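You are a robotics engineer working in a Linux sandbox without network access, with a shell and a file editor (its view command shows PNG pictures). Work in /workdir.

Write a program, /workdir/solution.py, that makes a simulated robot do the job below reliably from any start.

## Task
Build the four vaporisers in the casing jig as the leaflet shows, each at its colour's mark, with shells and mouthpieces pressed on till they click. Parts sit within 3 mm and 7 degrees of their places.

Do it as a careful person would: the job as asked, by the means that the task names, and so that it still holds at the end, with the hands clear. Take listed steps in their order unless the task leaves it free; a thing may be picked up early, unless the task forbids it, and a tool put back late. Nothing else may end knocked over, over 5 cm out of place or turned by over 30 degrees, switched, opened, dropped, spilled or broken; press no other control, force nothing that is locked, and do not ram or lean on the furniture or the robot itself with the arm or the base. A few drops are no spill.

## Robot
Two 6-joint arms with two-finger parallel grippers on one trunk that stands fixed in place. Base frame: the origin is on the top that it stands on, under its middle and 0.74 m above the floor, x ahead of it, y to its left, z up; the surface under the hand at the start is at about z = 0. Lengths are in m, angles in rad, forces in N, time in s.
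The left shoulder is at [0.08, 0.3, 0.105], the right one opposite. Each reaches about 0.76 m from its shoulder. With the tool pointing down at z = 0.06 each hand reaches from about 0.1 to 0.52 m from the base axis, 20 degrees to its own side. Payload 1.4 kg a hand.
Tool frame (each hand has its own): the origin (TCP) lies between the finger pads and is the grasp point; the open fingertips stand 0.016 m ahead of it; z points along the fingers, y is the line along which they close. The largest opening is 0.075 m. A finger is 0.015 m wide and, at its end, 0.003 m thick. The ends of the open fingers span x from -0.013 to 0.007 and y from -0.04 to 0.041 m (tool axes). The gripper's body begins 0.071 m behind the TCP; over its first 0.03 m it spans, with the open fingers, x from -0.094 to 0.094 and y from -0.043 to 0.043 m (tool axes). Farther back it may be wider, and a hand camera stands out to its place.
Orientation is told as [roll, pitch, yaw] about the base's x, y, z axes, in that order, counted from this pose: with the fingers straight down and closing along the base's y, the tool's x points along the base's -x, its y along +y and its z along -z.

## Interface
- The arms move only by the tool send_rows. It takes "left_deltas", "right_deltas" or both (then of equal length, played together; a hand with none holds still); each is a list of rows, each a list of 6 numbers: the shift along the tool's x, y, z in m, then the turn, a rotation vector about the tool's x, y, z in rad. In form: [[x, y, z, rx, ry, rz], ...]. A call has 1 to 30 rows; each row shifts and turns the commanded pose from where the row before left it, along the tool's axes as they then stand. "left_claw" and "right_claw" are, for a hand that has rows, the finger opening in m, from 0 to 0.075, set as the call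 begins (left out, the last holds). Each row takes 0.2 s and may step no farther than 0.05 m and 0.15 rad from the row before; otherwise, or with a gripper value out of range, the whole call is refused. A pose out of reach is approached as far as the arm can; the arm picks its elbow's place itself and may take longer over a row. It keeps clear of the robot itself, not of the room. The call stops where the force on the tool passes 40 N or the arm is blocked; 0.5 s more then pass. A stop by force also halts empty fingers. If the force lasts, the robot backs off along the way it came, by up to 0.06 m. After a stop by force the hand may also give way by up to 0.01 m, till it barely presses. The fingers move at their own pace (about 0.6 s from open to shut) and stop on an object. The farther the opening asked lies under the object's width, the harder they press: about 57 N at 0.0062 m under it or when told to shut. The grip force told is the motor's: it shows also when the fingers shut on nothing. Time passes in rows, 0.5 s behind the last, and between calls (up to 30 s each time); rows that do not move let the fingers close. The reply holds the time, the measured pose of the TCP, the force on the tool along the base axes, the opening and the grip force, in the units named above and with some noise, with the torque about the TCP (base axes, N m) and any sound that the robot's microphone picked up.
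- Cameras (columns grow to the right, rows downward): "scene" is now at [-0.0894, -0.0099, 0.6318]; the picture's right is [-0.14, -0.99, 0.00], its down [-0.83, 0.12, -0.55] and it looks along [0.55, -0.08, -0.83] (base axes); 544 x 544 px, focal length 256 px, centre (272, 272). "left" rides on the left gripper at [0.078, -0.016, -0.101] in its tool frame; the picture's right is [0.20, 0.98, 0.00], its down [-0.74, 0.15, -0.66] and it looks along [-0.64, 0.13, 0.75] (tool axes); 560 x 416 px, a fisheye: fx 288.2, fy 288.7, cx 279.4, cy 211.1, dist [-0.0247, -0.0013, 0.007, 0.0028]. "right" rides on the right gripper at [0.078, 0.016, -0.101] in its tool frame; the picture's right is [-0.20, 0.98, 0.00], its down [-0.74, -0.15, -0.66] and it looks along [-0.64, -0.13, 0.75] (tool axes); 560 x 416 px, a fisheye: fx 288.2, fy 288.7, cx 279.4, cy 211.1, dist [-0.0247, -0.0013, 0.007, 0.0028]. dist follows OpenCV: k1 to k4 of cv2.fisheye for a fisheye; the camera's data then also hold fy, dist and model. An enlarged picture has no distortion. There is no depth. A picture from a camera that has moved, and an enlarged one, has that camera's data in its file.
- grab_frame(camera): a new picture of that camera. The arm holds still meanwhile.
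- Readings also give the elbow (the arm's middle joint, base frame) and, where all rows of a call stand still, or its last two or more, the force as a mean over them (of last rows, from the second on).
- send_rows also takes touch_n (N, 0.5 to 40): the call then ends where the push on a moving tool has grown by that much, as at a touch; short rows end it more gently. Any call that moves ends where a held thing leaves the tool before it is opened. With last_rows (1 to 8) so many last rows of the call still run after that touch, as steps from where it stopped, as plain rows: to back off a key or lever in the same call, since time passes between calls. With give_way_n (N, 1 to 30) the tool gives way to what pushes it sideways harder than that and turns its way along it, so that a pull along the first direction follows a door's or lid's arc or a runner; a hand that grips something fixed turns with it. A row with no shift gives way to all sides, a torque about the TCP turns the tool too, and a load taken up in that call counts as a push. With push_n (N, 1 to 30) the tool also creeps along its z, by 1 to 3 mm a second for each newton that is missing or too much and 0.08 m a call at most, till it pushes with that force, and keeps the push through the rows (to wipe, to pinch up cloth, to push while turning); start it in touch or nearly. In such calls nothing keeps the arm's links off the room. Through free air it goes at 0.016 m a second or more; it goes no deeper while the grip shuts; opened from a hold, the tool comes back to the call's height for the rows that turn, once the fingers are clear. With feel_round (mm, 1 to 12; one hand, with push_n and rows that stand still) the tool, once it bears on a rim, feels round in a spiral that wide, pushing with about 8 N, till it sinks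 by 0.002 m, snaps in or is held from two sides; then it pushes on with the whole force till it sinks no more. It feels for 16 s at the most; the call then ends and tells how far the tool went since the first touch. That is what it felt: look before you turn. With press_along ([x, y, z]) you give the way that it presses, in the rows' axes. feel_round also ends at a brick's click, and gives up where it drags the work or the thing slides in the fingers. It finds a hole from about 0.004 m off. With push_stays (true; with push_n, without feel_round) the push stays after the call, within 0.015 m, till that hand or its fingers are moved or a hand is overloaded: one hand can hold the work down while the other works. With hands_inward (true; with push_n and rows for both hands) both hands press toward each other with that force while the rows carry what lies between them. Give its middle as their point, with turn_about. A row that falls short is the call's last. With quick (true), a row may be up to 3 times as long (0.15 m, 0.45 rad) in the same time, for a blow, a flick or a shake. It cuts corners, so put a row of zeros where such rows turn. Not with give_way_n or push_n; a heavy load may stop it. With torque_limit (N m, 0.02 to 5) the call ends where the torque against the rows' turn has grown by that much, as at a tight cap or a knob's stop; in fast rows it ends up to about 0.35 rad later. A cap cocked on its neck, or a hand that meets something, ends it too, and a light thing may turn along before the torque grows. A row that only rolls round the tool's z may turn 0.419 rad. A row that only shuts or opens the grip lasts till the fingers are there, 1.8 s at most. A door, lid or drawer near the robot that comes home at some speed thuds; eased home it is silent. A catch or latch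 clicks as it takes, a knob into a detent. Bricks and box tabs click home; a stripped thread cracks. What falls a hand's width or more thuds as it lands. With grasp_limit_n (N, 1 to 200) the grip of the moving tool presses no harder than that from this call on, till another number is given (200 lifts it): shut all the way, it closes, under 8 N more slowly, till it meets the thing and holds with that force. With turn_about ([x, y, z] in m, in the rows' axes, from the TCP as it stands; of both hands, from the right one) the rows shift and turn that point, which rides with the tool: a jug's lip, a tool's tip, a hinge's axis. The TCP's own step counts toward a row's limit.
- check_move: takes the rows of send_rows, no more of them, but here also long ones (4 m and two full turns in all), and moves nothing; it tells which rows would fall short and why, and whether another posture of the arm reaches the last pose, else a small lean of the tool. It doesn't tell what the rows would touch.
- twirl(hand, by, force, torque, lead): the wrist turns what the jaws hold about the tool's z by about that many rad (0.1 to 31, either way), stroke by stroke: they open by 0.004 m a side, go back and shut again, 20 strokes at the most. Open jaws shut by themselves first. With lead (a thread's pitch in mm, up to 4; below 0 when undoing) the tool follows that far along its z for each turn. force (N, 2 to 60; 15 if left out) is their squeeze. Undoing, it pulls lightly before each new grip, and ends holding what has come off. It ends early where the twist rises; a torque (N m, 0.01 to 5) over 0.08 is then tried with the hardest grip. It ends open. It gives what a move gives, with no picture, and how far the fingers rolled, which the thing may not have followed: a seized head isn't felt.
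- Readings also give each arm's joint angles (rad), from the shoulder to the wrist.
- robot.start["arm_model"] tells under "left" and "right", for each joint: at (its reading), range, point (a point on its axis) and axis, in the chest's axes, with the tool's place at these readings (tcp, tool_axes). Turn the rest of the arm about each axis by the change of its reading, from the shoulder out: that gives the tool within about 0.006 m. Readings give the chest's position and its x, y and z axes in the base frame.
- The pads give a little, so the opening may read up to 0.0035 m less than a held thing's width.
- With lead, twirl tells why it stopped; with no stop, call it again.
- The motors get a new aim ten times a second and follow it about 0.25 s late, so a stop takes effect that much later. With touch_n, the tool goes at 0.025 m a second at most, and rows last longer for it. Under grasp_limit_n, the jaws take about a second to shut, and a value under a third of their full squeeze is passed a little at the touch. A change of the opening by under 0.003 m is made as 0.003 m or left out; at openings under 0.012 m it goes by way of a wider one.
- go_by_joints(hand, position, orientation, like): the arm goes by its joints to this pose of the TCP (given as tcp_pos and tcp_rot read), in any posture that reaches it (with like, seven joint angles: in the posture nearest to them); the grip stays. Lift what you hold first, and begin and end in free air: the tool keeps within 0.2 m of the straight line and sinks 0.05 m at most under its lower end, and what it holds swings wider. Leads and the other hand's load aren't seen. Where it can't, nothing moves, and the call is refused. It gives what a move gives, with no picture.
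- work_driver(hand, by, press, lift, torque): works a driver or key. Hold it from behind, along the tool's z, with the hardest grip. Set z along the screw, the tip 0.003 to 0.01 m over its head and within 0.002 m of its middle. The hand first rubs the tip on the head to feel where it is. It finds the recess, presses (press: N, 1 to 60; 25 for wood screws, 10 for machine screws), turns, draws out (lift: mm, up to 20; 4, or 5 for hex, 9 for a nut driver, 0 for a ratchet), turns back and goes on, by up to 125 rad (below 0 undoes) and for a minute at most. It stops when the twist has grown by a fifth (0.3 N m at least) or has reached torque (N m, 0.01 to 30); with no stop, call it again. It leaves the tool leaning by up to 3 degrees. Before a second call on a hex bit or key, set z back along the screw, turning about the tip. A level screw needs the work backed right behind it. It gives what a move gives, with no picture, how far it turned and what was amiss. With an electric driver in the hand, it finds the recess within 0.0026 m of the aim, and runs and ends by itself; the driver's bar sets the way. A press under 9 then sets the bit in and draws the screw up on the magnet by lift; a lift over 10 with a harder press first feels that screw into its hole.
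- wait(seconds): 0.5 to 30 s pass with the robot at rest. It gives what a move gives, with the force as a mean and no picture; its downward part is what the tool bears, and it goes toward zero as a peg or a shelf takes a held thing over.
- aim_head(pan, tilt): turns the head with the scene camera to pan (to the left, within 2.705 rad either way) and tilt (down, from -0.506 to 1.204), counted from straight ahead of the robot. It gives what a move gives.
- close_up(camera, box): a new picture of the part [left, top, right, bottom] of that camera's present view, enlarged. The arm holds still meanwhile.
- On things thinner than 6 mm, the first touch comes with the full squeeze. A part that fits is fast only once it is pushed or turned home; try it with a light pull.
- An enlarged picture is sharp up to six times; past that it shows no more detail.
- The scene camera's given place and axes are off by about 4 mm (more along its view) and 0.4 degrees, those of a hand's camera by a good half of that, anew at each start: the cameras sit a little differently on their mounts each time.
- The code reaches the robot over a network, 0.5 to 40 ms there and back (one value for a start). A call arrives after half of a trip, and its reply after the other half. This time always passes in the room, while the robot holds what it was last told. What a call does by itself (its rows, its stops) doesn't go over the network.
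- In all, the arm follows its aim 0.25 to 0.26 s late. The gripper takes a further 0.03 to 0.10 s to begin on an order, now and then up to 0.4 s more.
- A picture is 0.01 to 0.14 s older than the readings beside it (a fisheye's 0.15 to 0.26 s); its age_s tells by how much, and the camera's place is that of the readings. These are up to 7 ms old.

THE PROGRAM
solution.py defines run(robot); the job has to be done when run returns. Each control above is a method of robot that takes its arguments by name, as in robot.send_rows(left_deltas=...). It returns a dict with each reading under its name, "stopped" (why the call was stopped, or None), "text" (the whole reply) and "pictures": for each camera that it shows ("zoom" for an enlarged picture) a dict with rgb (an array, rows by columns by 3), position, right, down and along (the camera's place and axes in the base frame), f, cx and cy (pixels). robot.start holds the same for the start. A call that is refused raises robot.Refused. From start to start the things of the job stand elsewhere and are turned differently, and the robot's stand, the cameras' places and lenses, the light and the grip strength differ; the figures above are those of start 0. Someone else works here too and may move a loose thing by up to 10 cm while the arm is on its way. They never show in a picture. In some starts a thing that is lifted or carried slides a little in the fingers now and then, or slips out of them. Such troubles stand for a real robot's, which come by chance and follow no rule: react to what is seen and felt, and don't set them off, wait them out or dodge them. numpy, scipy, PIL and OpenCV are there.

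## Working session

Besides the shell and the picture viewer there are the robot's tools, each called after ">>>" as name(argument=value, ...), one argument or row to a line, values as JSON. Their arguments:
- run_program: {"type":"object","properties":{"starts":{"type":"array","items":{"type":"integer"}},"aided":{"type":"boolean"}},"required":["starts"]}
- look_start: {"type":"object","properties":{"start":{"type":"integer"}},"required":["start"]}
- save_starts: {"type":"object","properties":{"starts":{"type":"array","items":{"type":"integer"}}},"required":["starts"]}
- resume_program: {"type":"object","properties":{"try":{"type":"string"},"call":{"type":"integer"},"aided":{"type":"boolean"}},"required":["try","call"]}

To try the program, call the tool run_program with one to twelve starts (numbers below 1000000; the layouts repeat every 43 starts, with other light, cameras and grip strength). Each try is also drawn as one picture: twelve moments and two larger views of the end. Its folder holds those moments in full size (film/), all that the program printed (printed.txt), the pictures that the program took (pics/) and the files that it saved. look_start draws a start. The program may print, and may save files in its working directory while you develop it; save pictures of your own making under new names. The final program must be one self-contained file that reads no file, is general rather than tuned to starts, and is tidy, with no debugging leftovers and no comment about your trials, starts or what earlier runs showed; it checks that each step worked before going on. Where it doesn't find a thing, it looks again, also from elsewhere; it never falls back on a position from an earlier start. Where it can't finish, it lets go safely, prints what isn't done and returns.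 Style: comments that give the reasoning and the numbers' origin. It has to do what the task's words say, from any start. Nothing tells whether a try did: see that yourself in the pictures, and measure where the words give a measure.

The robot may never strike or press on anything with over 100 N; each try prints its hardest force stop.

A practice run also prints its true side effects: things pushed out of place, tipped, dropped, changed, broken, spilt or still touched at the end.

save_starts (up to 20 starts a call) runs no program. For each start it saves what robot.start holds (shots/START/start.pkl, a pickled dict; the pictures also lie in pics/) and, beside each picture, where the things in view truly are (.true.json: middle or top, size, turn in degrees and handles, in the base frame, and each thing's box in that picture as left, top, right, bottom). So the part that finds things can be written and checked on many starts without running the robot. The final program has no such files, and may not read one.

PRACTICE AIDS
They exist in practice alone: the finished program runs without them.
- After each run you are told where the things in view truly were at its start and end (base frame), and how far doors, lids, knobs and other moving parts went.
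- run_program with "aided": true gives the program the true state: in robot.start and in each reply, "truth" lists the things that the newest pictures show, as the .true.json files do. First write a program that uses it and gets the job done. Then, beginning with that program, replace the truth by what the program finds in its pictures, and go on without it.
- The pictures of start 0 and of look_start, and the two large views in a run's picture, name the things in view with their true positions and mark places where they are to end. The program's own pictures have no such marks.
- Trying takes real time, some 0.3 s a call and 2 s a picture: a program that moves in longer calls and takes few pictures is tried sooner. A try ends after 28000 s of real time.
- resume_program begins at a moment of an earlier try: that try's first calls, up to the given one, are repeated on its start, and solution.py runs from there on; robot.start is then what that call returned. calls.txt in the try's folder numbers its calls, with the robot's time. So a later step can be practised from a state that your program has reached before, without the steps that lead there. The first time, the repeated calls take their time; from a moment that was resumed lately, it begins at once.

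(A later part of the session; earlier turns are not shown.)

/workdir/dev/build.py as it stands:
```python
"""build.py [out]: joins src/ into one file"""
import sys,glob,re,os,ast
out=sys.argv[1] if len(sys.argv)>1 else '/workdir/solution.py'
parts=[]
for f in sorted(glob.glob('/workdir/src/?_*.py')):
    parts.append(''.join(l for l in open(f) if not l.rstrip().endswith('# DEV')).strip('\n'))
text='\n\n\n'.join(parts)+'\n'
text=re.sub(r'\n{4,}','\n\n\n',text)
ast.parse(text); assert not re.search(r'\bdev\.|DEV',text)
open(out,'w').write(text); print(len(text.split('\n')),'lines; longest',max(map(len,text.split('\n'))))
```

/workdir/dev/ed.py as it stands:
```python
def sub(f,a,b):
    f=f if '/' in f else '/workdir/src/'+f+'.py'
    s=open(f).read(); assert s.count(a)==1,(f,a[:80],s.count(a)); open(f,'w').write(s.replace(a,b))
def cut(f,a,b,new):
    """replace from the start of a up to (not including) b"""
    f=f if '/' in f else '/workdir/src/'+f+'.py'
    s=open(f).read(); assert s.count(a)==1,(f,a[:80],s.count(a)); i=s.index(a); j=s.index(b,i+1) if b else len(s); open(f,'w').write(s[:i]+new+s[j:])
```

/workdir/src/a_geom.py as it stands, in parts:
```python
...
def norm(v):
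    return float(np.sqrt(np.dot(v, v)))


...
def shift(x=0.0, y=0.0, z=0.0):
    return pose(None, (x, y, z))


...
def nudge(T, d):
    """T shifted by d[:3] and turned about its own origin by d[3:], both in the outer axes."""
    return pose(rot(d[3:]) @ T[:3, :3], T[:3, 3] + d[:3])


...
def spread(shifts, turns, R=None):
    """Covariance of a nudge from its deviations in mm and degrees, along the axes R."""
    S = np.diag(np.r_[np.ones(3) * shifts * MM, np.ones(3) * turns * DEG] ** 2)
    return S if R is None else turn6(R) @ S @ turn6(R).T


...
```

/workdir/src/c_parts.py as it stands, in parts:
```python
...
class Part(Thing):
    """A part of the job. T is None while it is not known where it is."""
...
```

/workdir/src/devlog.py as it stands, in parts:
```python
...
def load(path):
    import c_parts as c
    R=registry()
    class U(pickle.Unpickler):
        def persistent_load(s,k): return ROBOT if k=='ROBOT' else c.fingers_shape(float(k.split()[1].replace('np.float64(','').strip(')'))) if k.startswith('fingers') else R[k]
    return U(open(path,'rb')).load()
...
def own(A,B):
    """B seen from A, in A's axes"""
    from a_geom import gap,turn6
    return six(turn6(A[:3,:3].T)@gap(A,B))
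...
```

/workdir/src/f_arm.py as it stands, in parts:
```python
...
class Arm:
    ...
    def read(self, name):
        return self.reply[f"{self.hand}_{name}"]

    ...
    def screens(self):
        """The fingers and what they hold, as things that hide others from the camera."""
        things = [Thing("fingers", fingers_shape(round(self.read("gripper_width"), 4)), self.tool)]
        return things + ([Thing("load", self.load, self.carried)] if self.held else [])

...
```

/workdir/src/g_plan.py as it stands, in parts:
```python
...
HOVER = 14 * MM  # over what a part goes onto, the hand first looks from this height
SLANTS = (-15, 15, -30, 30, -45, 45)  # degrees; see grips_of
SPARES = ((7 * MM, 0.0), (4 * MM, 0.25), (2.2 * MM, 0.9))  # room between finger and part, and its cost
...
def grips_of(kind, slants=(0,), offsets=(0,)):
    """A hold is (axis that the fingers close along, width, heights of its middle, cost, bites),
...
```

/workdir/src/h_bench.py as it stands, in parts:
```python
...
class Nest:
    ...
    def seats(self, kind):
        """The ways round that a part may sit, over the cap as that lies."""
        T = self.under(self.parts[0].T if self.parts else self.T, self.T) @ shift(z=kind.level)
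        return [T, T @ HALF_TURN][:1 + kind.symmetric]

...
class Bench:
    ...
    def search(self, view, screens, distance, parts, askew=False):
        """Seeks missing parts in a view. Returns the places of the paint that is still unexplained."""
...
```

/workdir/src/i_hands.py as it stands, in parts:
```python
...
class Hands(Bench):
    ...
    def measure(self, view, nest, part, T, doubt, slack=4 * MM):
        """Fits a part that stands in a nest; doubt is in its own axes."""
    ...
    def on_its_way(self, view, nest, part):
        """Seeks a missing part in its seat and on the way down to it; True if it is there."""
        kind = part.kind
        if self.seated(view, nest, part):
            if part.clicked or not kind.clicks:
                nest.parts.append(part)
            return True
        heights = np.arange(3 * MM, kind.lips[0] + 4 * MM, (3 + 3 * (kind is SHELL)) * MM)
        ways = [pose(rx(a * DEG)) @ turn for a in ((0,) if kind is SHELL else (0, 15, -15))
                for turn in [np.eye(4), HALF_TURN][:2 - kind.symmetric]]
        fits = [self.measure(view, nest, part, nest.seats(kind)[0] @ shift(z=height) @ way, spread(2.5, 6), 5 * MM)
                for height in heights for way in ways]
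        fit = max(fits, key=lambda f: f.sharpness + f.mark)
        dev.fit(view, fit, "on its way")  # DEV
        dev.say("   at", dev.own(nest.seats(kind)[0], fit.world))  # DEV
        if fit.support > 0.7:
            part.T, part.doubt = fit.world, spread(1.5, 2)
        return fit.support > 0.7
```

```bash
cd /tmp/x_start118 && export OMP_NUM_THREADS=1 OPENBLAS_NUM_THREADS=1 && grep -n "on its way" /workdir/runs/038_start{216,222,239}/dev.txt | awk '{print $1,$4,$9}' | tr '\n' ';' ; ls /workdir/runs/038_start{216,222,239}/ck0[5-9]*| tr '\n' ' ' | sed 's#/workdir/runs/038_start##g'; cat > rim.py <<'EOF'
import sys,time; sys.path[:0]=['/workdir/src','/workdir/dev']
import devlog as dev
from j_job import *
cases=[('038_start216','ck0774',3,[130,133,147,150,164,167]),('038_start239','ck0625',0,[106,109]),('038_start222','ck0727',0,[124,127]),('037_start118','ck0659',1,[125,127])]
N=int(sys.argv[1])
for run,ck,k,ns in cases:
    job=dev.load(f'/workdir/runs/{run}/{ck}.pkl')[0]; nest=job.nests[k]; part=Part(SEAL,RED)
    for n in ns:
        tag,view,fits=dev.load(f'/workdir/runs/{run}/fits/{n:03d}.pkl'); view.screens=[]
        seat=nest.seats(SEAL)[0]; t=time.time(); out=[]
        for i in range(N):
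            r=job.rng.uniform(-1,1,6)
            T=seat@nudge(shift(z=SEAL.lips[0]-2*MM),r*[14*MM,8*MM,3*MM,30*DEG,15*DEG,25*DEG])
            f=job.measure(view,nest,part,T,spread(4,12),5*MM); out.append(f)
        out.sort(key=lambda f:-f.sharpness)
        print(run,n,'%.0fs'%(time.time()-t),'good',sum(f.support>0.7 for f in out),'pierced',sum(f.support>0 for f in out),'best %.2f %.2f'%(out[0].support,out[0].sharpness),dev.own(seat,out[0].world),flush=True)
EOF
python3 rim.py 100
```

```text
/workdir/runs/038_start216/dev.txt:731: #130 0.00;/workdir/runs/038_start216/dev.txt:738: #133 0.00;/workdir/runs/038_start216/dev.txt:762:1003 on n;/workdir/runs/038_start216/dev.txt:769:1012 on n;/workdir/runs/038_start216/dev.txt:793:1072 on n;/workdir/runs/038_start216/dev.txt:800:1076 on n;/workdir/runs/038_start216/dev.txt:824:1129 on n;/workdir/runs/038_start216/dev.txt:831:1133 on n;/workdir/runs/038_start216/dev.txt:1040:1448 on n;/workdir/runs/038_start216/dev.txt:1047:1451 on n;/workdir/runs/038_start222/dev.txt:713: #124 0.00;/workdir/runs/038_start222/dev.txt:720: #127 0.00;/workdir/runs/038_start222/dev.txt:917:1195 on n;/workdir/runs/038_start222/dev.txt:924:1198 on n;/workdir/runs/038_start239/dev.txt:598: #106 0.52;/workdir/runs/038_start239/dev.txt:605: #109 0.00;216/ck0506.pkl 216/ck0526.pkl 216/ck0557.pkl 216/ck0570.pkl 216/ck0594.pkl 216/ck0623.pkl 216/ck0635.pkl 216/ck0646.pkl 216/ck0659.pkl 216/ck0670.pkl 216/ck0684.pkl 216/ck0712.pkl 216/ck0774.pkl 216/ck0824.pkl 216/ck0872.pkl 216/ck0909.pkl 216/ck0920.pkl 216/ck0943.pkl 216/ck0959.pkl 216/ck0973.pkl 216/ck0995.pkl 222/ck0501.pkl 222/ck0521.pkl 222/ck0553.pkl 222/ck0564.pkl 222/ck0584.pkl 222/ck0604.pkl 222/ck0654.pkl 222/ck0666.pkl 222/ck0727.pkl 222/ck0741.pkl 222/ck0793.pkl 222/ck0805.pkl 222/ck0820.pkl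 222/ck0830.pkl 222/ck0842.pkl 222/ck0860.pkl 222/ck0871.pkl 222/ck0893.pkl 222/ck0931.pkl 222/ck0944.pkl 222/ck0958.pkl 222/ck0970.pkl 222/ck0989.pkl 239/ck0507.pkl 239/ck0526.pkl 239/ck0555.pkl 239/ck0565.pkl 239/ck0625.pkl 239/ck0636.pkl 239/ck0723.pkl 239/ck0744.pkl 239/ck0758.pkl 239/ck0771.pkl 239/ck0795.pkl 239/ck0807.pkl 239/ck0821.pkl 239/ck0831.pkl 239/ck0844.pkl 239/ck0866.pkl 239/ck0885.pkl 239/ck0898.pkl 239/ck0918.pkl 239/ck0936.pkl 239/ck0947.pkl 239/ck0966.pkl 239/ck0986.pkl 038_start216 130 13s good 16 pierced 21 best 0.92 0.81 (11.0 -0.6 11.7)mm (0.7 0.8 -4.7)deg
038_start216 133 13s good 21 pierced 30 best 0.96 0.89 (11.3 0.2 10.7)mm (0.6 0.5 -4.9)deg
038_start216 147 12s good 13 pierced 30 best 0.92 0.83 (11.0 -0.3 11.6)mm (0.5 0.7 -4.6)deg
038_start216 150 8s good 14 pierced 18 best 0.85 0.80 (11.4 -0.1 10.9)mm (0.1 0.6 -4.3)deg
038_start216 164 7s good 9 pierced 23 best 0.93 0.83 (11.3 0.0 10.7)mm (0.2 0.4 -4.2)deg
038_start216 167 7s good 14 pierced 20 best 0.95 0.87 (10.8 -0.4 11.9)mm (0.5 0.6 -4.6)deg
038_start239 106 8s good 1 pierced 7 best 0.83 0.73 (0.1 -1.6 9.0)mm (38.1 6.1 -0.2)deg
038_start239 109 7s good 2 pierced 14 best 0.86 0.74 (-0.3 0.4 8.3)mm (36.8 6.9 -0.8)deg
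038_start222 124 7s good 13 pierced 18 best 0.88 0.78 (12.1 6.3 11.5)mm (-0.3 1.0 -1.4)deg
038_start222 127 8s good 10 pierced 12 best 0.90 0.82 (12.5 6.1 11.4)mm (0.1 1.4 -1.4)deg
037_start118 125 9s good 0 pierced 0 best 0.00 0.00 (2.2 1.4 11.4)mm (2.9 3.1 7.2)deg
037_start118 127 9s good 0 pierced 1 best 0.63 0.46 (10.3 -2.3 5.0)mm (-30.4 7.7 -2.9)deg
```

```bash
cd /workdir && python3 - <<'EOF'
import sys; sys.path.insert(0,'dev')
from ed import *
sub('g_plan','SLANTS = (-15, 15, -30, 30, -45, 45)  # degrees; see grips_of','''# In degrees; see grips_of. At arm's length, only a narrow band of them both reaches and clears the bench.
SLANTS = tuple(sign * slant for slant in (15, 23, 27, 30, 45) for sign in (-1, 1))''')
sub('i_hands','''        """Seeks a missing part in its seat and on the way down to it; True if it is there."""
        kind = part.kind
''','''        """Seeks a missing part in its seat, on the way down to it and across the shell's mouth; True if it is there."""
        kind, seat = part.kind, nest.seats(part.kind)[0]
''')
sub('i_hands','''        fits = [self.measure(view, nest, part, nest.seats(kind)[0] @ shift(z=height) @ way, spread(2.5, 6), 5 * MM)
                for height in heights for way in ways]
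        fit = max(fits, key=lambda f: f.sharpness + f.mark)
''','''        fits = [self.measure(view, nest, part, seat @ shift(z=height) @ way, spread(2.5, 6), 5 * MM)
                for height in heights for way in ways]
        if kind in (SEAL, MOUTHPIECE):  # as far off and as steep as it can lie there without falling down
            scatter = self.rng.uniform(-1, 1, (120, 6)) * [14 * MM, 8 * MM, 3 * MM, 40 * DEG, 15 * DEG, 25 * DEG]
            across = [self.measure(view, nest, part, seat @ nudge(shift(z=kind.rise - MM), off), spread(4, 12), 5 * MM)
                      for off in scatter]
            fits += [fit for fit in across if fit.sharpness > 0.65]  # of so many, some fit fairly well by chance
        fit = max(fits, key=lambda f: f.sharpness + f.mark)
''')
sub('i_hands','dev.own(nest.seats(kind)[0], fit.world))','dev.own(seat, fit.world))')
EOF
cd /tmp/x_start118 && export OMP_NUM_THREADS=1 OPENBLAS_NUM_THREADS=1 && cat > neg.py <<'EOF'
import sys,time,re,glob; sys.path[:0]=['/workdir/src','/workdir/dev']
import devlog as dev
from j_job import *
want=sys.argv[1]; t0=time.time()
for d in sorted(glob.glob('/workdir/runs/038_start*')):
    lines=open(d+'/dev.txt').read().split('\n'); c=0
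    for i,l in enumerate(lines):
        m=re.search(r'#(\d+) built',l); m2=m and re.search(r'CK (\d+) built (.*) \d+ MB',lines[i+2])
        if not m2 or not m2[2].endswith(want): continue
        c+=1
        if c%2: continue
        if time.time()-t0>200: sys.exit()
        job=dev.load(f'{d}/ck{int(m2[1]):04d}.pkl')[0]; tag,view,fits=dev.load(f'{d}/fits/{int(m[1]):03d}.pkl')
        nest=min(job.nests,key=lambda n:norm((n.T-fits[1].world)[:2,3])); kind=nest.kind; part=Part(kind,nest.colour); seat=nest.seats(kind)[0]
        view.screens=job.out.screens()
        scatter=job.rng.uniform(-1,1,(120,6))*[14*MM,8*MM,3*MM,40*DEG,15*DEG,25*DEG]
        out=sorted((job.measure(view,nest,part,seat@nudge(shift(z=kind.rise-MM),off),spread(4,12),5*MM) for off in scatter),key=lambda f:-f.sharpness)
        print(d[-8:],m[1],kind.name,'best %.2f %.2f n %d'%(out[0].support,out[0].sharpness,out[0].count),dev.own(seat,out[0].world),flush=True)
EOF
python3 neg.py shell > n1.txt 2>&1 & python3 neg.py seal > n2.txt 2>&1; wait; cat n1.txt n2.txt
```

```text
start215 84 top seal best 0.00 0.00 n 176 (15.0 -0.4 10.2)mm (37.6 -19.6 10.9)deg
start215 113 top seal best 0.47 0.32 n 180 (5.4 -10.4 8.5)mm (22.5 13.1 -2.8)deg
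start216 91 top seal best 0.54 0.41 n 176 (13.3 -11.6 6.2)mm (24.2 -4.5 3.0)deg
start216 111 top seal best 0.00 0.00 n 180 (-6.7 7.1 8.0)mm (25.6 0.3 18.5)deg
start217 95 top seal best 0.57 0.41 n 151 (-16.0 6.3 6.8)mm (32.2 3.3 1.6)deg
start217 125 top seal best 0.47 0.38 n 104 (-6.8 -6.1 8.6)mm (44.0 -38.4 13.7)deg
start219 95 top seal best 0.44 0.30 n 169 (13.3 -9.1 9.0)mm (31.3 -4.6 2.6)deg
start219 119 top seal best 0.56 0.37 n 181 (9.3 -2.1 10.5)mm (-19.0 18.4 19.7)deg
start220 114 top seal best 0.00 0.00 n 181 (1.4 2.4 6.8)mm (15.4 0.0 0.3)deg
start220 151 top seal best 0.49 0.30 n 83 (15.6 5.4 7.2)mm (-38.9 17.5 -23.2)deg
start222 89 top seal best 0.39 0.25 n 152 (-3.5 -10.5 8.2)mm (15.4 -4.7 -34.2)deg
start222 119 top seal best 0.59 0.42 n 181 (9.7 -2.2 10.3)mm (-14.8 21.9 16.0)deg
start231 87 top seal best 0.37 0.26 n 169 (5.1 -4.9 12.5)mm (50.8 14.9 -5.9)deg
start231 113 top seal best 0.41 0.25 n 159 (4.1 -9.7 9.9)mm (35.7 -9.7 20.6)deg
start236 101 top seal best 0.00 0.00 n 184 (13.9 -4.1 9.3)mm (-8.0 -9.1 -3.6)deg
start236 130 top seal best 0.41 0.28 n 153 (3.6 -7.0 13.0)mm (34.7 2.3 29.6)deg
start215 125 mouthpiece best 0.59 0.43 n 213 (2.2 -2.2 -5.1)mm (-9.5 14.8 4.9)deg
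start215 135 mouthpiece best 0.57 0.40 n 207 (0.7 -1.8 -4.2)mm (13.4 -10.7 -4.6)deg
start216 122 mouthpiece best 0.56 0.44 n 231 (-4.2 -0.0 -5.0)mm (1.2 12.7 3.1)deg
start217 136 mouthpiece best 0.56 0.46 n 224 (-2.2 -0.5 -6.3)mm (0.2 4.8 1.6)deg
start217 149 mouthpiece best 0.55 0.43 n 233 (4.9 -0.9 -3.5)mm (-1.6 -17.2 -2.2)deg
start219 130 mouthpiece best 0.54 0.40 n 225 (3.2 -1.0 -5.0)mm (-1.6 -5.1 -3.1)deg
start219 141 mouthpiece best 0.59 0.41 n 217 (-3.1 1.6 -0.9)mm (46.7 13.1 4.1)deg
start220 162 mouthpiece best 0.54 0.41 n 239 (8.7 -1.7 -1.6)mm (-2.4 -31.3 -3.2)deg
start220 172 mouthpiece best 0.50 0.42 n 198 (-1.2 0.8 -6.4)mm (-1.6 -4.7 -1.2)deg
start222 152 mouthpiece best 0.55 0.41 n 221 (12.5 0.7 4.6)mm (26.5 -15.4 1.9)deg
```

```bash
cd /workdir && cat > dev/cfg.py <<'EOF'
LIMIT=9000
DROPS={259:{'top seal':3},265:{'top seal':2,'mouthpiece':2},274:{'mouthpiece':3},279:{'top seal':2,'mouthpiece':2},290:{'top seal':3}}
BIAS={}
EOF
cp dev/stub.py solution.py; python3 -c "
import sys; sys.path[:0]=['src','dev']; import j_job; print('ok')"
```

```text
ok
```

>>> run_program(
  starts=[282,325,259,265,274,279,290],
)

```text
start 282: the program ran to its end; ended at 1172 s after 962 calls; force stops 0; side effects: none; picture: runs/039_start282/film.png
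truly, at the start (base frame, m): red end cap middle [0.162, -0.112, 0.009], turned 158.0 degrees; padded core middle [0.204, -0.32, 0.04], turned -133.0 degrees; top seal middle [0.024, -0.649, 0.007], turned -102.0 degrees; yellow end cap middle [0.165, -0.46, 0.009], turned 129.0 degrees; padded core middle [0.195, -0.625, 0.04], turned 117.0 degrees; top seal middle [0.088, -0.44, 0.007], turned 75.0 degrees; blue end cap middle [0.34, -0.2, 0.009], turned 110.0 degrees; padded core middle [0.484, -0.544, 0.04], turned 22.0 degrees; top seal middle [0.185, -0.377, 0.007], turned 168.0 degrees; purple end cap middle [0.193, -0.173, 0.009], turned -105.0 degrees; padded core middle [0.298, -0.692, 0.04], turned -137.0 degrees; top seal middle [0.305, -0.611, 0.007], turned -80.0 degrees; red shell middle [0.468, -0.212, 0.012], turned -67.0 degrees; red mouthpiece middle [0.472, -0.64, 0.01], turned -161.0 degrees; yellow shell middle [0.289, -0.234, 0.037], turned -84.0 degrees; blue shell middle [0.368, -0.268, 0.037], turned -96.0 degrees
truly, at the end (base frame, m): padded core middle [0.303, -0.44, 0.049], turned -91.0 degrees; top seal middle [0.303, -0.318, 0.087], turned -92.0 degrees; yellow end cap middle [0.303, -0.379, 0.015], turned 89.0 degrees; padded core middle [0.303, -0.317, 0.049], turned -91.0 degrees; blue end cap middle [0.303, -0.441, 0.015], turned -91.0 degrees; padded core middle [0.303, -0.379, 0.049], turned -91.0 degrees; top seal middle [0.303, -0.44, 0.087], turned -91.0 degrees; padded core middle [0.304, -0.503, 0.049], turned -90.0 degrees; top seal middle [0.303, -0.38, 0.087], turned -91.0 degrees; red shell middle [0.303, -0.317, 0.053], turned 89.0 degrees; red mouthpiece middle [0.303, -0.317, 0.1], turned 89.0 degrees;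 yellow shell middle [0.303, -0.379, 0.053], turned -92.0 degrees; yellow mouthpiece middle [0.303, -0.379, 0.1], turned -92.0 degrees; blue shell middle [0.303, -0.441, 0.053], turned -91.0 degrees; blue mouthpiece middle [0.303, -0.441, 0.1], turned 88.0 degrees; purple shell middle [0.303, -0.503, 0.053], turned -90.0 degrees
All four vaporisers are built.

start 325: the program ran to its end; ended at 1171 s after 949 calls; force stops 0; side effects: none; picture: runs/039_start325/film.png
truly, at the start (base frame, m): red end cap middle [0.162, -0.112, 0.009], turned 158.0 degrees; padded core middle [0.204, -0.32, 0.04], turned -133.0 degrees; top seal middle [0.024, -0.649, 0.007], turned -102.0 degrees; yellow end cap middle [0.165, -0.46, 0.009], turned 129.0 degrees; padded core middle [0.195, -0.625, 0.04], turned 117.0 degrees; top seal middle [0.088, -0.44, 0.007], turned 75.0 degrees; blue end cap middle [0.34, -0.2, 0.009], turned 110.0 degrees; padded core middle [0.484, -0.544, 0.04], turned 22.0 degrees; top seal middle [0.185, -0.377, 0.007], turned 168.0 degrees; purple end cap middle [0.193, -0.173, 0.009], turned -105.0 degrees; padded core middle [0.298, -0.692, 0.04], turned -137.0 degrees; top seal middle [0.305, -0.611, 0.007], turned -80.0 degrees; red shell middle [0.468, -0.212, 0.012], turned -67.0 degrees; red mouthpiece middle [0.472, -0.64, 0.01], turned -161.0 degrees; yellow shell middle [0.289, -0.234, 0.037], turned -84.0 degrees; yellow mouthpiece middle [0.466, -0.755, 0.01], turned 129.0 degrees
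truly, at the end (base frame, m): padded core middle [0.303, -0.504, 0.049], turned -88.0 degrees; yellow end cap middle [0.303, -0.379, 0.015], turned 89.0 degrees; padded core middle [0.303, -0.317, 0.049], turned -91.0 degrees; blue end cap middle [0.303, -0.441, 0.015], turned -90.0 degrees; padded core middle [0.303, -0.38, 0.049], turned -91.0 degrees; top seal middle [0.303, -0.441, 0.087], turned -90.0 degrees; purple end cap middle [0.303, -0.503, 0.015], turned 91.0 degrees; padded core middle [0.303, -0.441, 0.049], turned -90.0 degrees; top seal middle [0.303, -0.38, 0.087], turned -93.0 degrees; red shell middle [0.303, -0.317, 0.053], turned 89.0 degrees; red mouthpiece middle [0.303, -0.317, 0.1], turned -91.0 degrees; yellow shell middle [0.303, -0.379, 0.053], turned -92.0 degrees; yellow mouthpiece middle [0.303, -0.379, 0.1], turned 87.0 degrees; blue shell middle [0.303, -0.441, 0.053], turned -90.0 degrees; blue mouthpiece middle [0.303, -0.441, 0.1], turned 91.0 degrees; purple shell middle [0.303, -0.503, 0.053], turned 91.0 degrees
All four vaporisers are built.

start 259: the program ran to its end; ended at 1703 s after 1345 calls; force stops 1, the hardest at 40 N; side effects: none; picture: runs/039_start259/film.png
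truly, at the start (base frame, m): red end cap middle [0.127, 0.029, 0.009], turned 62.0 degrees; padded core middle [0.384, 0.042, 0.028], turned -2.0 degrees; top seal middle [0.195, -0.313, 0.007], turned 148.0 degrees; yellow end cap middle [0.156, 0.184, 0.009], turned 72.0 degrees; padded core middle [0.399, 0.148, 0.04], turned -153.0 degrees; top seal middle [0.186, -0.061, 0.007], turned 150.0 degrees; blue end cap middle [0.157, 0.293, 0.009], turned -152.0 degrees; padded core middle [0.191, -0.017, 0.04], turned 10.0 degrees; top seal middle [0.173, -0.214, 0.007], turned -124.0 degrees; purple end cap middle [0.454, 0.17, 0.009], turned 128.0 degrees; padded core middle [0.456, -0.188, 0.04], turned -118.0 degrees; top seal middle [0.127, -0.069, 0.007], turned -155.0 degrees; red shell middle [0.476, -0.039, 0.012], turned 4.0 degrees; red mouthpiece middle [0.473, -0.131, 0.01], turned 96.0 degrees; yellow shell middle [0.393, 0.275, 0.012], turned -42.0 degrees; yellow mouthpiece middle [0.405, -0.362, 0.01], turned -108.0 degrees
truly, at the end (base frame, m): red end cap middle [0.303, 0.083, 0.015], turned 89.0 degrees; padded core middle [0.304, -0.103, 0.049], turned -90.0 degrees; yellow end cap middle [0.303, 0.021, 0.015], turned 90.0 degrees; top seal middle [0.303, 0.083, 0.087], turned 89.0 degrees; blue end cap middle [0.303, -0.041, 0.015], turned -90.0 degrees; padded core middle [0.303, 0.083, 0.049], turned -91.0 degrees; purple end cap middle [0.303, -0.103, 0.015], turned 90.0 degrees; padded core middle [0.303, 0.021, 0.049], turned -91.0 degrees; top seal middle [0.303, 0.021, 0.087], turned -90.0 degrees; red shell middle [0.303, 0.083, 0.053], turned 89.0 degrees; red mouthpiece middle [0.303, 0.083, 0.1], turned -90.0 degrees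; yellow shell middle [0.303, 0.021, 0.053], turned 89.0 degrees; yellow mouthpiece middle [0.303, 0.021, 0.1], turned -90.0 degrees; blue shell middle [0.303, -0.041, 0.053], turned -90.0 degrees; blue mouthpiece middle [0.303, -0.041, 0.1], turned 90.0 degrees; purple shell middle [0.303, -0.103, 0.053], turned -90.0 degrees
Looking again: the core does not go home.
Looking again: the purple shell slipped out of the left hand.
Looking again: the red shell is not where it was seen.
Looking again: the top seal was dropped on purpose.
Looking again: the top seal was dropped on purpose.
Looking again: the top seal was dropped on purpose.
Looking again: the top seal does not sit in the fingers as it should.
Looking again: the red mouthpiece does not go home.
All four vaporisers are built.

start 265: the program ran to its end; ended at 1445 s after 1125 calls; force stops 0; side effects: none; picture: runs/039_start265/film.png
truly, at the start (base frame, m): red end cap middle [0.209, 0.17, 0.009], turned -178.0 degrees; padded core middle [0.196, 0.115, 0.04], turned -57.0 degrees; top seal middle [0.116, -0.16, 0.007], turned 177.0 degrees; yellow end cap middle [0.288, 0.408, 0.009], turned 44.0 degrees; padded core middle [0.214, 0.076, 0.009], turned 89.0 degrees; top seal middle [0.419, -0.077, 0.007], turned -116.0 degrees; blue end cap middle [0.167, 0.293, 0.009], turned 78.0 degrees; padded core middle [0.17, -0.088, 0.04], turned -169.0 degrees; top seal middle [0.196, -0.148, 0.007], turned 83.0 degrees; purple end cap middle [0.186, -0.016, 0.009], turned 45.0 degrees; padded core middle [0.182, 0.043, 0.04], turned 3.0 degrees; top seal middle [0.433, -0.136, 0.007], turned 173.0 degrees; red shell middle [0.423, 0.267, 0.012], turned -84.0 degrees; red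 mouthpiece middle [0.467, -0.086, 0.01], turned -62.0 degrees; yellow shell middle [0.373, 0.371, 0.012], turned -178.0 degrees; yellow mouthpiece middle [0.425, -0.203, 0.015], turned -85.0 degrees
truly, at the end (base frame, m): red end cap middle [0.303, 0.183, 0.015], turned 90.0 degrees; padded core middle [0.303, 0.121, 0.049], turned -89.0 degrees; yellow end cap middle [0.303, 0.121, 0.015], turned 91.0 degrees; padded core middle [0.303, -0.003, 0.049], turned -91.0 degrees; top seal middle [0.303, 0.059, 0.087], turned -90.0 degrees; blue end cap middle [0.303, 0.059, 0.015], turned -91.0 degrees; purple end cap middle [0.303, -0.003, 0.015], turned 89.0 degrees; padded core middle [0.303, 0.184, 0.049], turned -90.0 degrees; top seal middle [0.303, 0.121, 0.087], turned -88.0 degrees; red shell middle [0.303, 0.183, 0.053], turned -90.0 degrees; red mouthpiece middle [0.303, 0.183, 0.1], turned -89.0 degrees; yellow shell middle [0.303, 0.121, 0.053], turned -89.0 degrees; yellow mouthpiece middle [0.303, 0.121, 0.1], turned -89.0 degrees; blue shell middle [0.303, 0.059, 0.053], turned 89.0 degrees; blue mouthpiece middle [0.303, 0.059, 0.1], turned 89.0 degrees; purple shell middle [0.303, -0.003, 0.053], turned -91.0 degrees
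Looking again: the top seal was dropped on purpose.
Looking again: the top seal was dropped on purpose.
Looking again: the yellow mouthpiece was dropped on purpose.
Looking again: the blue mouthpiece was dropped on purpose.
All four vaporisers are built.

start 274: the program ran to its end; ended at 1654 s after 1212 calls; force stops 0; side effects: none; picture: runs/039_start274/film.png
truly, at the start (base frame, m): red end cap middle [0.259, 0.191, 0.009], turned -86.0 degrees; padded core middle [0.49, -0.106, 0.04], turned -111.0 degrees; top seal middle [0.264, -0.344, 0.007], turned 119.0 degrees; yellow end cap middle [0.319, 0.201, 0.009], turned 170.0 degrees; padded core middle [0.235, -0.215, 0.04], turned 51.0 degrees; top seal middle [0.219, 0.062, 0.007], turned -51.0 degrees; blue end cap middle [0.157, 0.055, 0.009], turned -131.0 degrees; padded core middle [0.352, -0.017, 0.04], turned 114.0 degrees; top seal middle [0.358, 0.038, 0.007], turned 26.0 degrees; purple end cap middle [0.233, 0.262, 0.009], turned 177.0 degrees; padded core middle [0.309, -0.242, 0.04], turned 106.0 degrees; top seal middle [0.309, -0.188, 0.007], turned 60.0 degrees; red shell middle [0.409, 0.147, 0.012], turned -124.0 degrees; red mouthpiece middle [0.448, -0.213, 0.01], turned -163.0 degrees; yellow shell middle [0.311, 0.292, 0.012], turned 73.0 degrees; yellow mouthpiece middle [0.46, -0.283, 0.01], turned 148.0 degrees
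truly, at the end (base frame, m): red end cap middle [0.303, 0.083, 0.015], turned -90.0 degrees; padded core middle [0.303, 0.084, 0.049], turned -90.0 degrees; yellow end cap middle [0.303, 0.021, 0.015], turned 90.0 degrees; padded core middle [0.303, -0.103, 0.049], turned -89.0 degrees; top seal middle [0.303, 0.022, 0.087], turned -90.0 degrees; blue end cap middle [0.303, -0.041, 0.015], turned -90.0 degrees; padded core middle [0.303, -0.042, 0.049], turned -90.0 degrees; top seal middle [0.303, 0.083, 0.087], turned -89.0 degrees; purple end cap middle [0.303, -0.103, 0.015], turned 90.0 degrees; padded core middle [0.303, 0.022, 0.049], turned -90.0 degrees; top seal middle [0.303, -0.103, 0.087], turned 90.0 degrees; red shell middle [0.303, 0.083, 0.053], turned 90.0 degrees; red mouthpiece middle [0.303, 0.083, 0.1], turned -89.0 degrees; yellow shell middle [0.303, 0.021, 0.053], turned -90.0 degrees; yellow mouthpiece middle [0.303, 0.021, 0.1], turned -91.0 degrees; blue shell middle [0.303, -0.041, 0.053], turned -90.0 degrees
Looking again: the red mouthpiece was dropped on purpose.
Looking again: the yellow mouthpiece was dropped on purpose.
Looking again: the purple mouthpiece was dropped on purpose.
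All four vaporisers are built.

start 279: the program ran to its end; ended at 1509 s after 1133 calls; force stops 0; side effects: none; picture: runs/039_start279/film.png
truly, at the start (base frame, m): red end cap middle [0.129, 0.089, 0.009], turned -101.0 degrees; padded core middle [0.154, 0.008, 0.04], turned 63.0 degrees; top seal middle [0.156, -0.115, 0.007], turned -47.0 degrees; yellow end cap middle [0.189, 0.138, 0.009], turned -54.0 degrees; padded core middle [0.524, 0.193, 0.04], turned 5.0 degrees; top seal middle [0.241, -0.323, 0.007], turned -131.0 degrees; blue end cap middle [0.247, 0.311, 0.009], turned 69.0 degrees; padded core middle [0.359, 0.049, 0.04], turned 7.0 degrees; top seal middle [0.479, 0.006, 0.007], turned -129.0 degrees; purple end cap middle [0.22, -0.084, 0.009], turned -90.0 degrees; padded core middle [0.118, -0.2, 0.04], turned 29.0 degrees; top seal middle [0.436, -0.292, 0.007], turned -123.0 degrees; red shell middle [0.451, 0.16, 0.012], turned 92.0 degrees; red mouthpiece middle [0.385, -0.178, 0.01], turned -7.0 degrees; yellow shell middle [0.357, 0.259, 0.012], turned 177.0 degrees; yellow mouthpiece middle [0.396, -0.24, 0.01], turned -26.0 degrees
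truly, at the end (base frame, m): red end cap middle [0.303, 0.083, 0.015], turned -90.0 degrees; padded core middle [0.303, -0.041, 0.049], turned -90.0 degrees; top seal middle [0.304, 0.083, 0.087], turned -90.0 degrees; yellow end cap middle [0.303, 0.021, 0.015], turned -90.0 degrees; padded core middle [0.303, 0.021, 0.049], turned -89.0 degrees; blue end cap middle [0.303, -0.041, 0.015], turned 90.0 degrees; padded core middle [0.304, 0.083, 0.049], turned -90.0 degrees; top seal middle [0.303, -0.041, 0.087], turned -91.0 degrees; purple end cap middle [0.303, -0.103, 0.015], turned -90.0 degrees; top seal middle [0.304, -0.103, 0.087], turned 90.0 degrees; red shell middle [0.303, 0.083, 0.053], turned 91.0 degrees; red mouthpiece middle [0.303, 0.083, 0.1], turned -89.0 degrees; yellow shell middle [0.303, 0.021, 0.053], turned -90.0 degrees; yellow mouthpiece middle [0.303, 0.021, 0.1], turned 90.0 degrees; blue shell middle [0.303, -0.041, 0.053], turned 89.0 degrees; blue mouthpiece middle [0.303, -0.041, 0.1], turned -91.0 degrees
Looking again: the top seal was dropped on purpose.
Looking again: the top seal was dropped on purpose.
Looking again: the yellow mouthpiece was dropped on purpose.
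Looking again: the purple mouthpiece was dropped on purpose.
All four vaporisers are built.

start 290: the program ran to its end; ended at 2084 s after 1393 calls; force stops 0; side effects: none; picture: runs/039_start290/film.png
truly, at the start (base frame, m): red end cap middle [0.162, 0.141, 0.009], turned -161.0 degrees; padded core middle [0.453, 0.291, 0.04], turned -96.0 degrees; top seal middle [0.219, -0.219, 0.007], turned -34.0 degrees; yellow end cap middle [0.47, 0.235, 0.009], turned -155.0 degrees; padded core middle [0.287, -0.251, 0.04], turned -79.0 degrees; top seal middle [0.366, -0.375, 0.007], turned -87.0 degrees; blue end cap middle [0.127, 0.212, 0.009], turned -75.0 degrees; padded core middle [0.477, -0.135, 0.04], turned 19.0 degrees; top seal middle [0.111, -0.031, 0.007], turned 49.0 degrees; purple end cap middle [0.179, 0.259, 0.009], turned 112.0 degrees; padded core middle [0.325, -0.136, 0.046], turned -143.0 degrees; red shell middle [0.484, 0.109, 0.012], turned -16.0 degrees; red mouthpiece middle [0.365, -0.286, 0.01], turned -158.0 degrees; yellow shell middle [0.262, 0.252, 0.012], turned 43.0 degrees; yellow mouthpiece middle [0.594, -0.293, 0.01], turned 116.0 degrees; blue shell middle [0.338, 0.144, 0.012], turned 38.0 degrees
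truly, at the end (base frame, m): red end cap middle [0.303, 0.083, 0.015], turned -90.0 degrees; top seal middle [0.303, 0.021, 0.087], turned 88.0 degrees; padded core middle [0.303, 0.021, 0.049], turned -92.0 degrees; top seal middle [0.303, 0.083, 0.087], turned 90.0 degrees; blue end cap middle [0.303, -0.041, 0.015], turned 90.0 degrees; padded core middle [0.304, -0.104, 0.049], turned -91.0 degrees; top seal middle [0.303, 0.052, 0.023], turned 48.0 degrees; purple end cap middle [0.303, -0.103, 0.015], turned -91.0 degrees; padded core middle [0.303, 0.083, 0.049], turned -90.0 degrees; red shell middle [0.303, 0.083, 0.053], turned -90.0 degrees; red mouthpiece middle [0.303, 0.083, 0.1], turned -91.0 degrees; yellow shell middle [0.303, 0.021, 0.053], turned -92.0 degrees; yellow mouthpiece middle [0.303, 0.021, 0.1], turned -91.0 degrees; blue shell middle [0.303, -0.041, 0.053], turned 90.0 degrees; blue mouthpiece middle [0.303, -0.041, 0.1], turned -91.0 degrees; purple shell middle [0.303, -0.103, 0.053], turned -91.0 degrees
Looking again: the top seal was dropped on purpose.
Looking again: the top seal was dropped on purpose.
Looking again: the top seal was dropped on purpose.
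Looking again: no top seal that is still needed can be found.
Looking again: the top seal is not where it was seen.
Looking again: no top seal that is still needed can be found.
Looking again: no top seal that is still needed can be found.
Looking again: the top seal is not where it was seen.
Looking again: no top seal that is still needed can be found.
Looking again: the red mouthpiece does not go home.
Not done: purple from its top seal on.
```

```bash
cd /workdir && export OMP_NUM_THREADS=1 OPENBLAS_NUM_THREADS=1 && cp -r src hist/src_final1 && python3 dev/build.py && wc solution.py && grep -n -i -E "DEV|debug|start [0-9]|run 0|trial|earlier run|open\(|pickle|import " solution.py | head -50
```

```text
2781 lines; longest 130
  2780  19755 149090 solution.py
9:import functools
10:import itertools
11:import re
13:import cv2
14:import numpy as np
15:from scipy.sparse.csgraph import dijkstra
16:from scipy.spatial import ConvexHull
17:from scipy.spatial.distance import cdist
18:from scipy.spatial.transform import Rotation
114:    """Covariance of a nudge from its deviations in mm and degrees, along the axes R."""
634:    # how many standard deviations it lies from the guess, and for a core how well it faces.
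```

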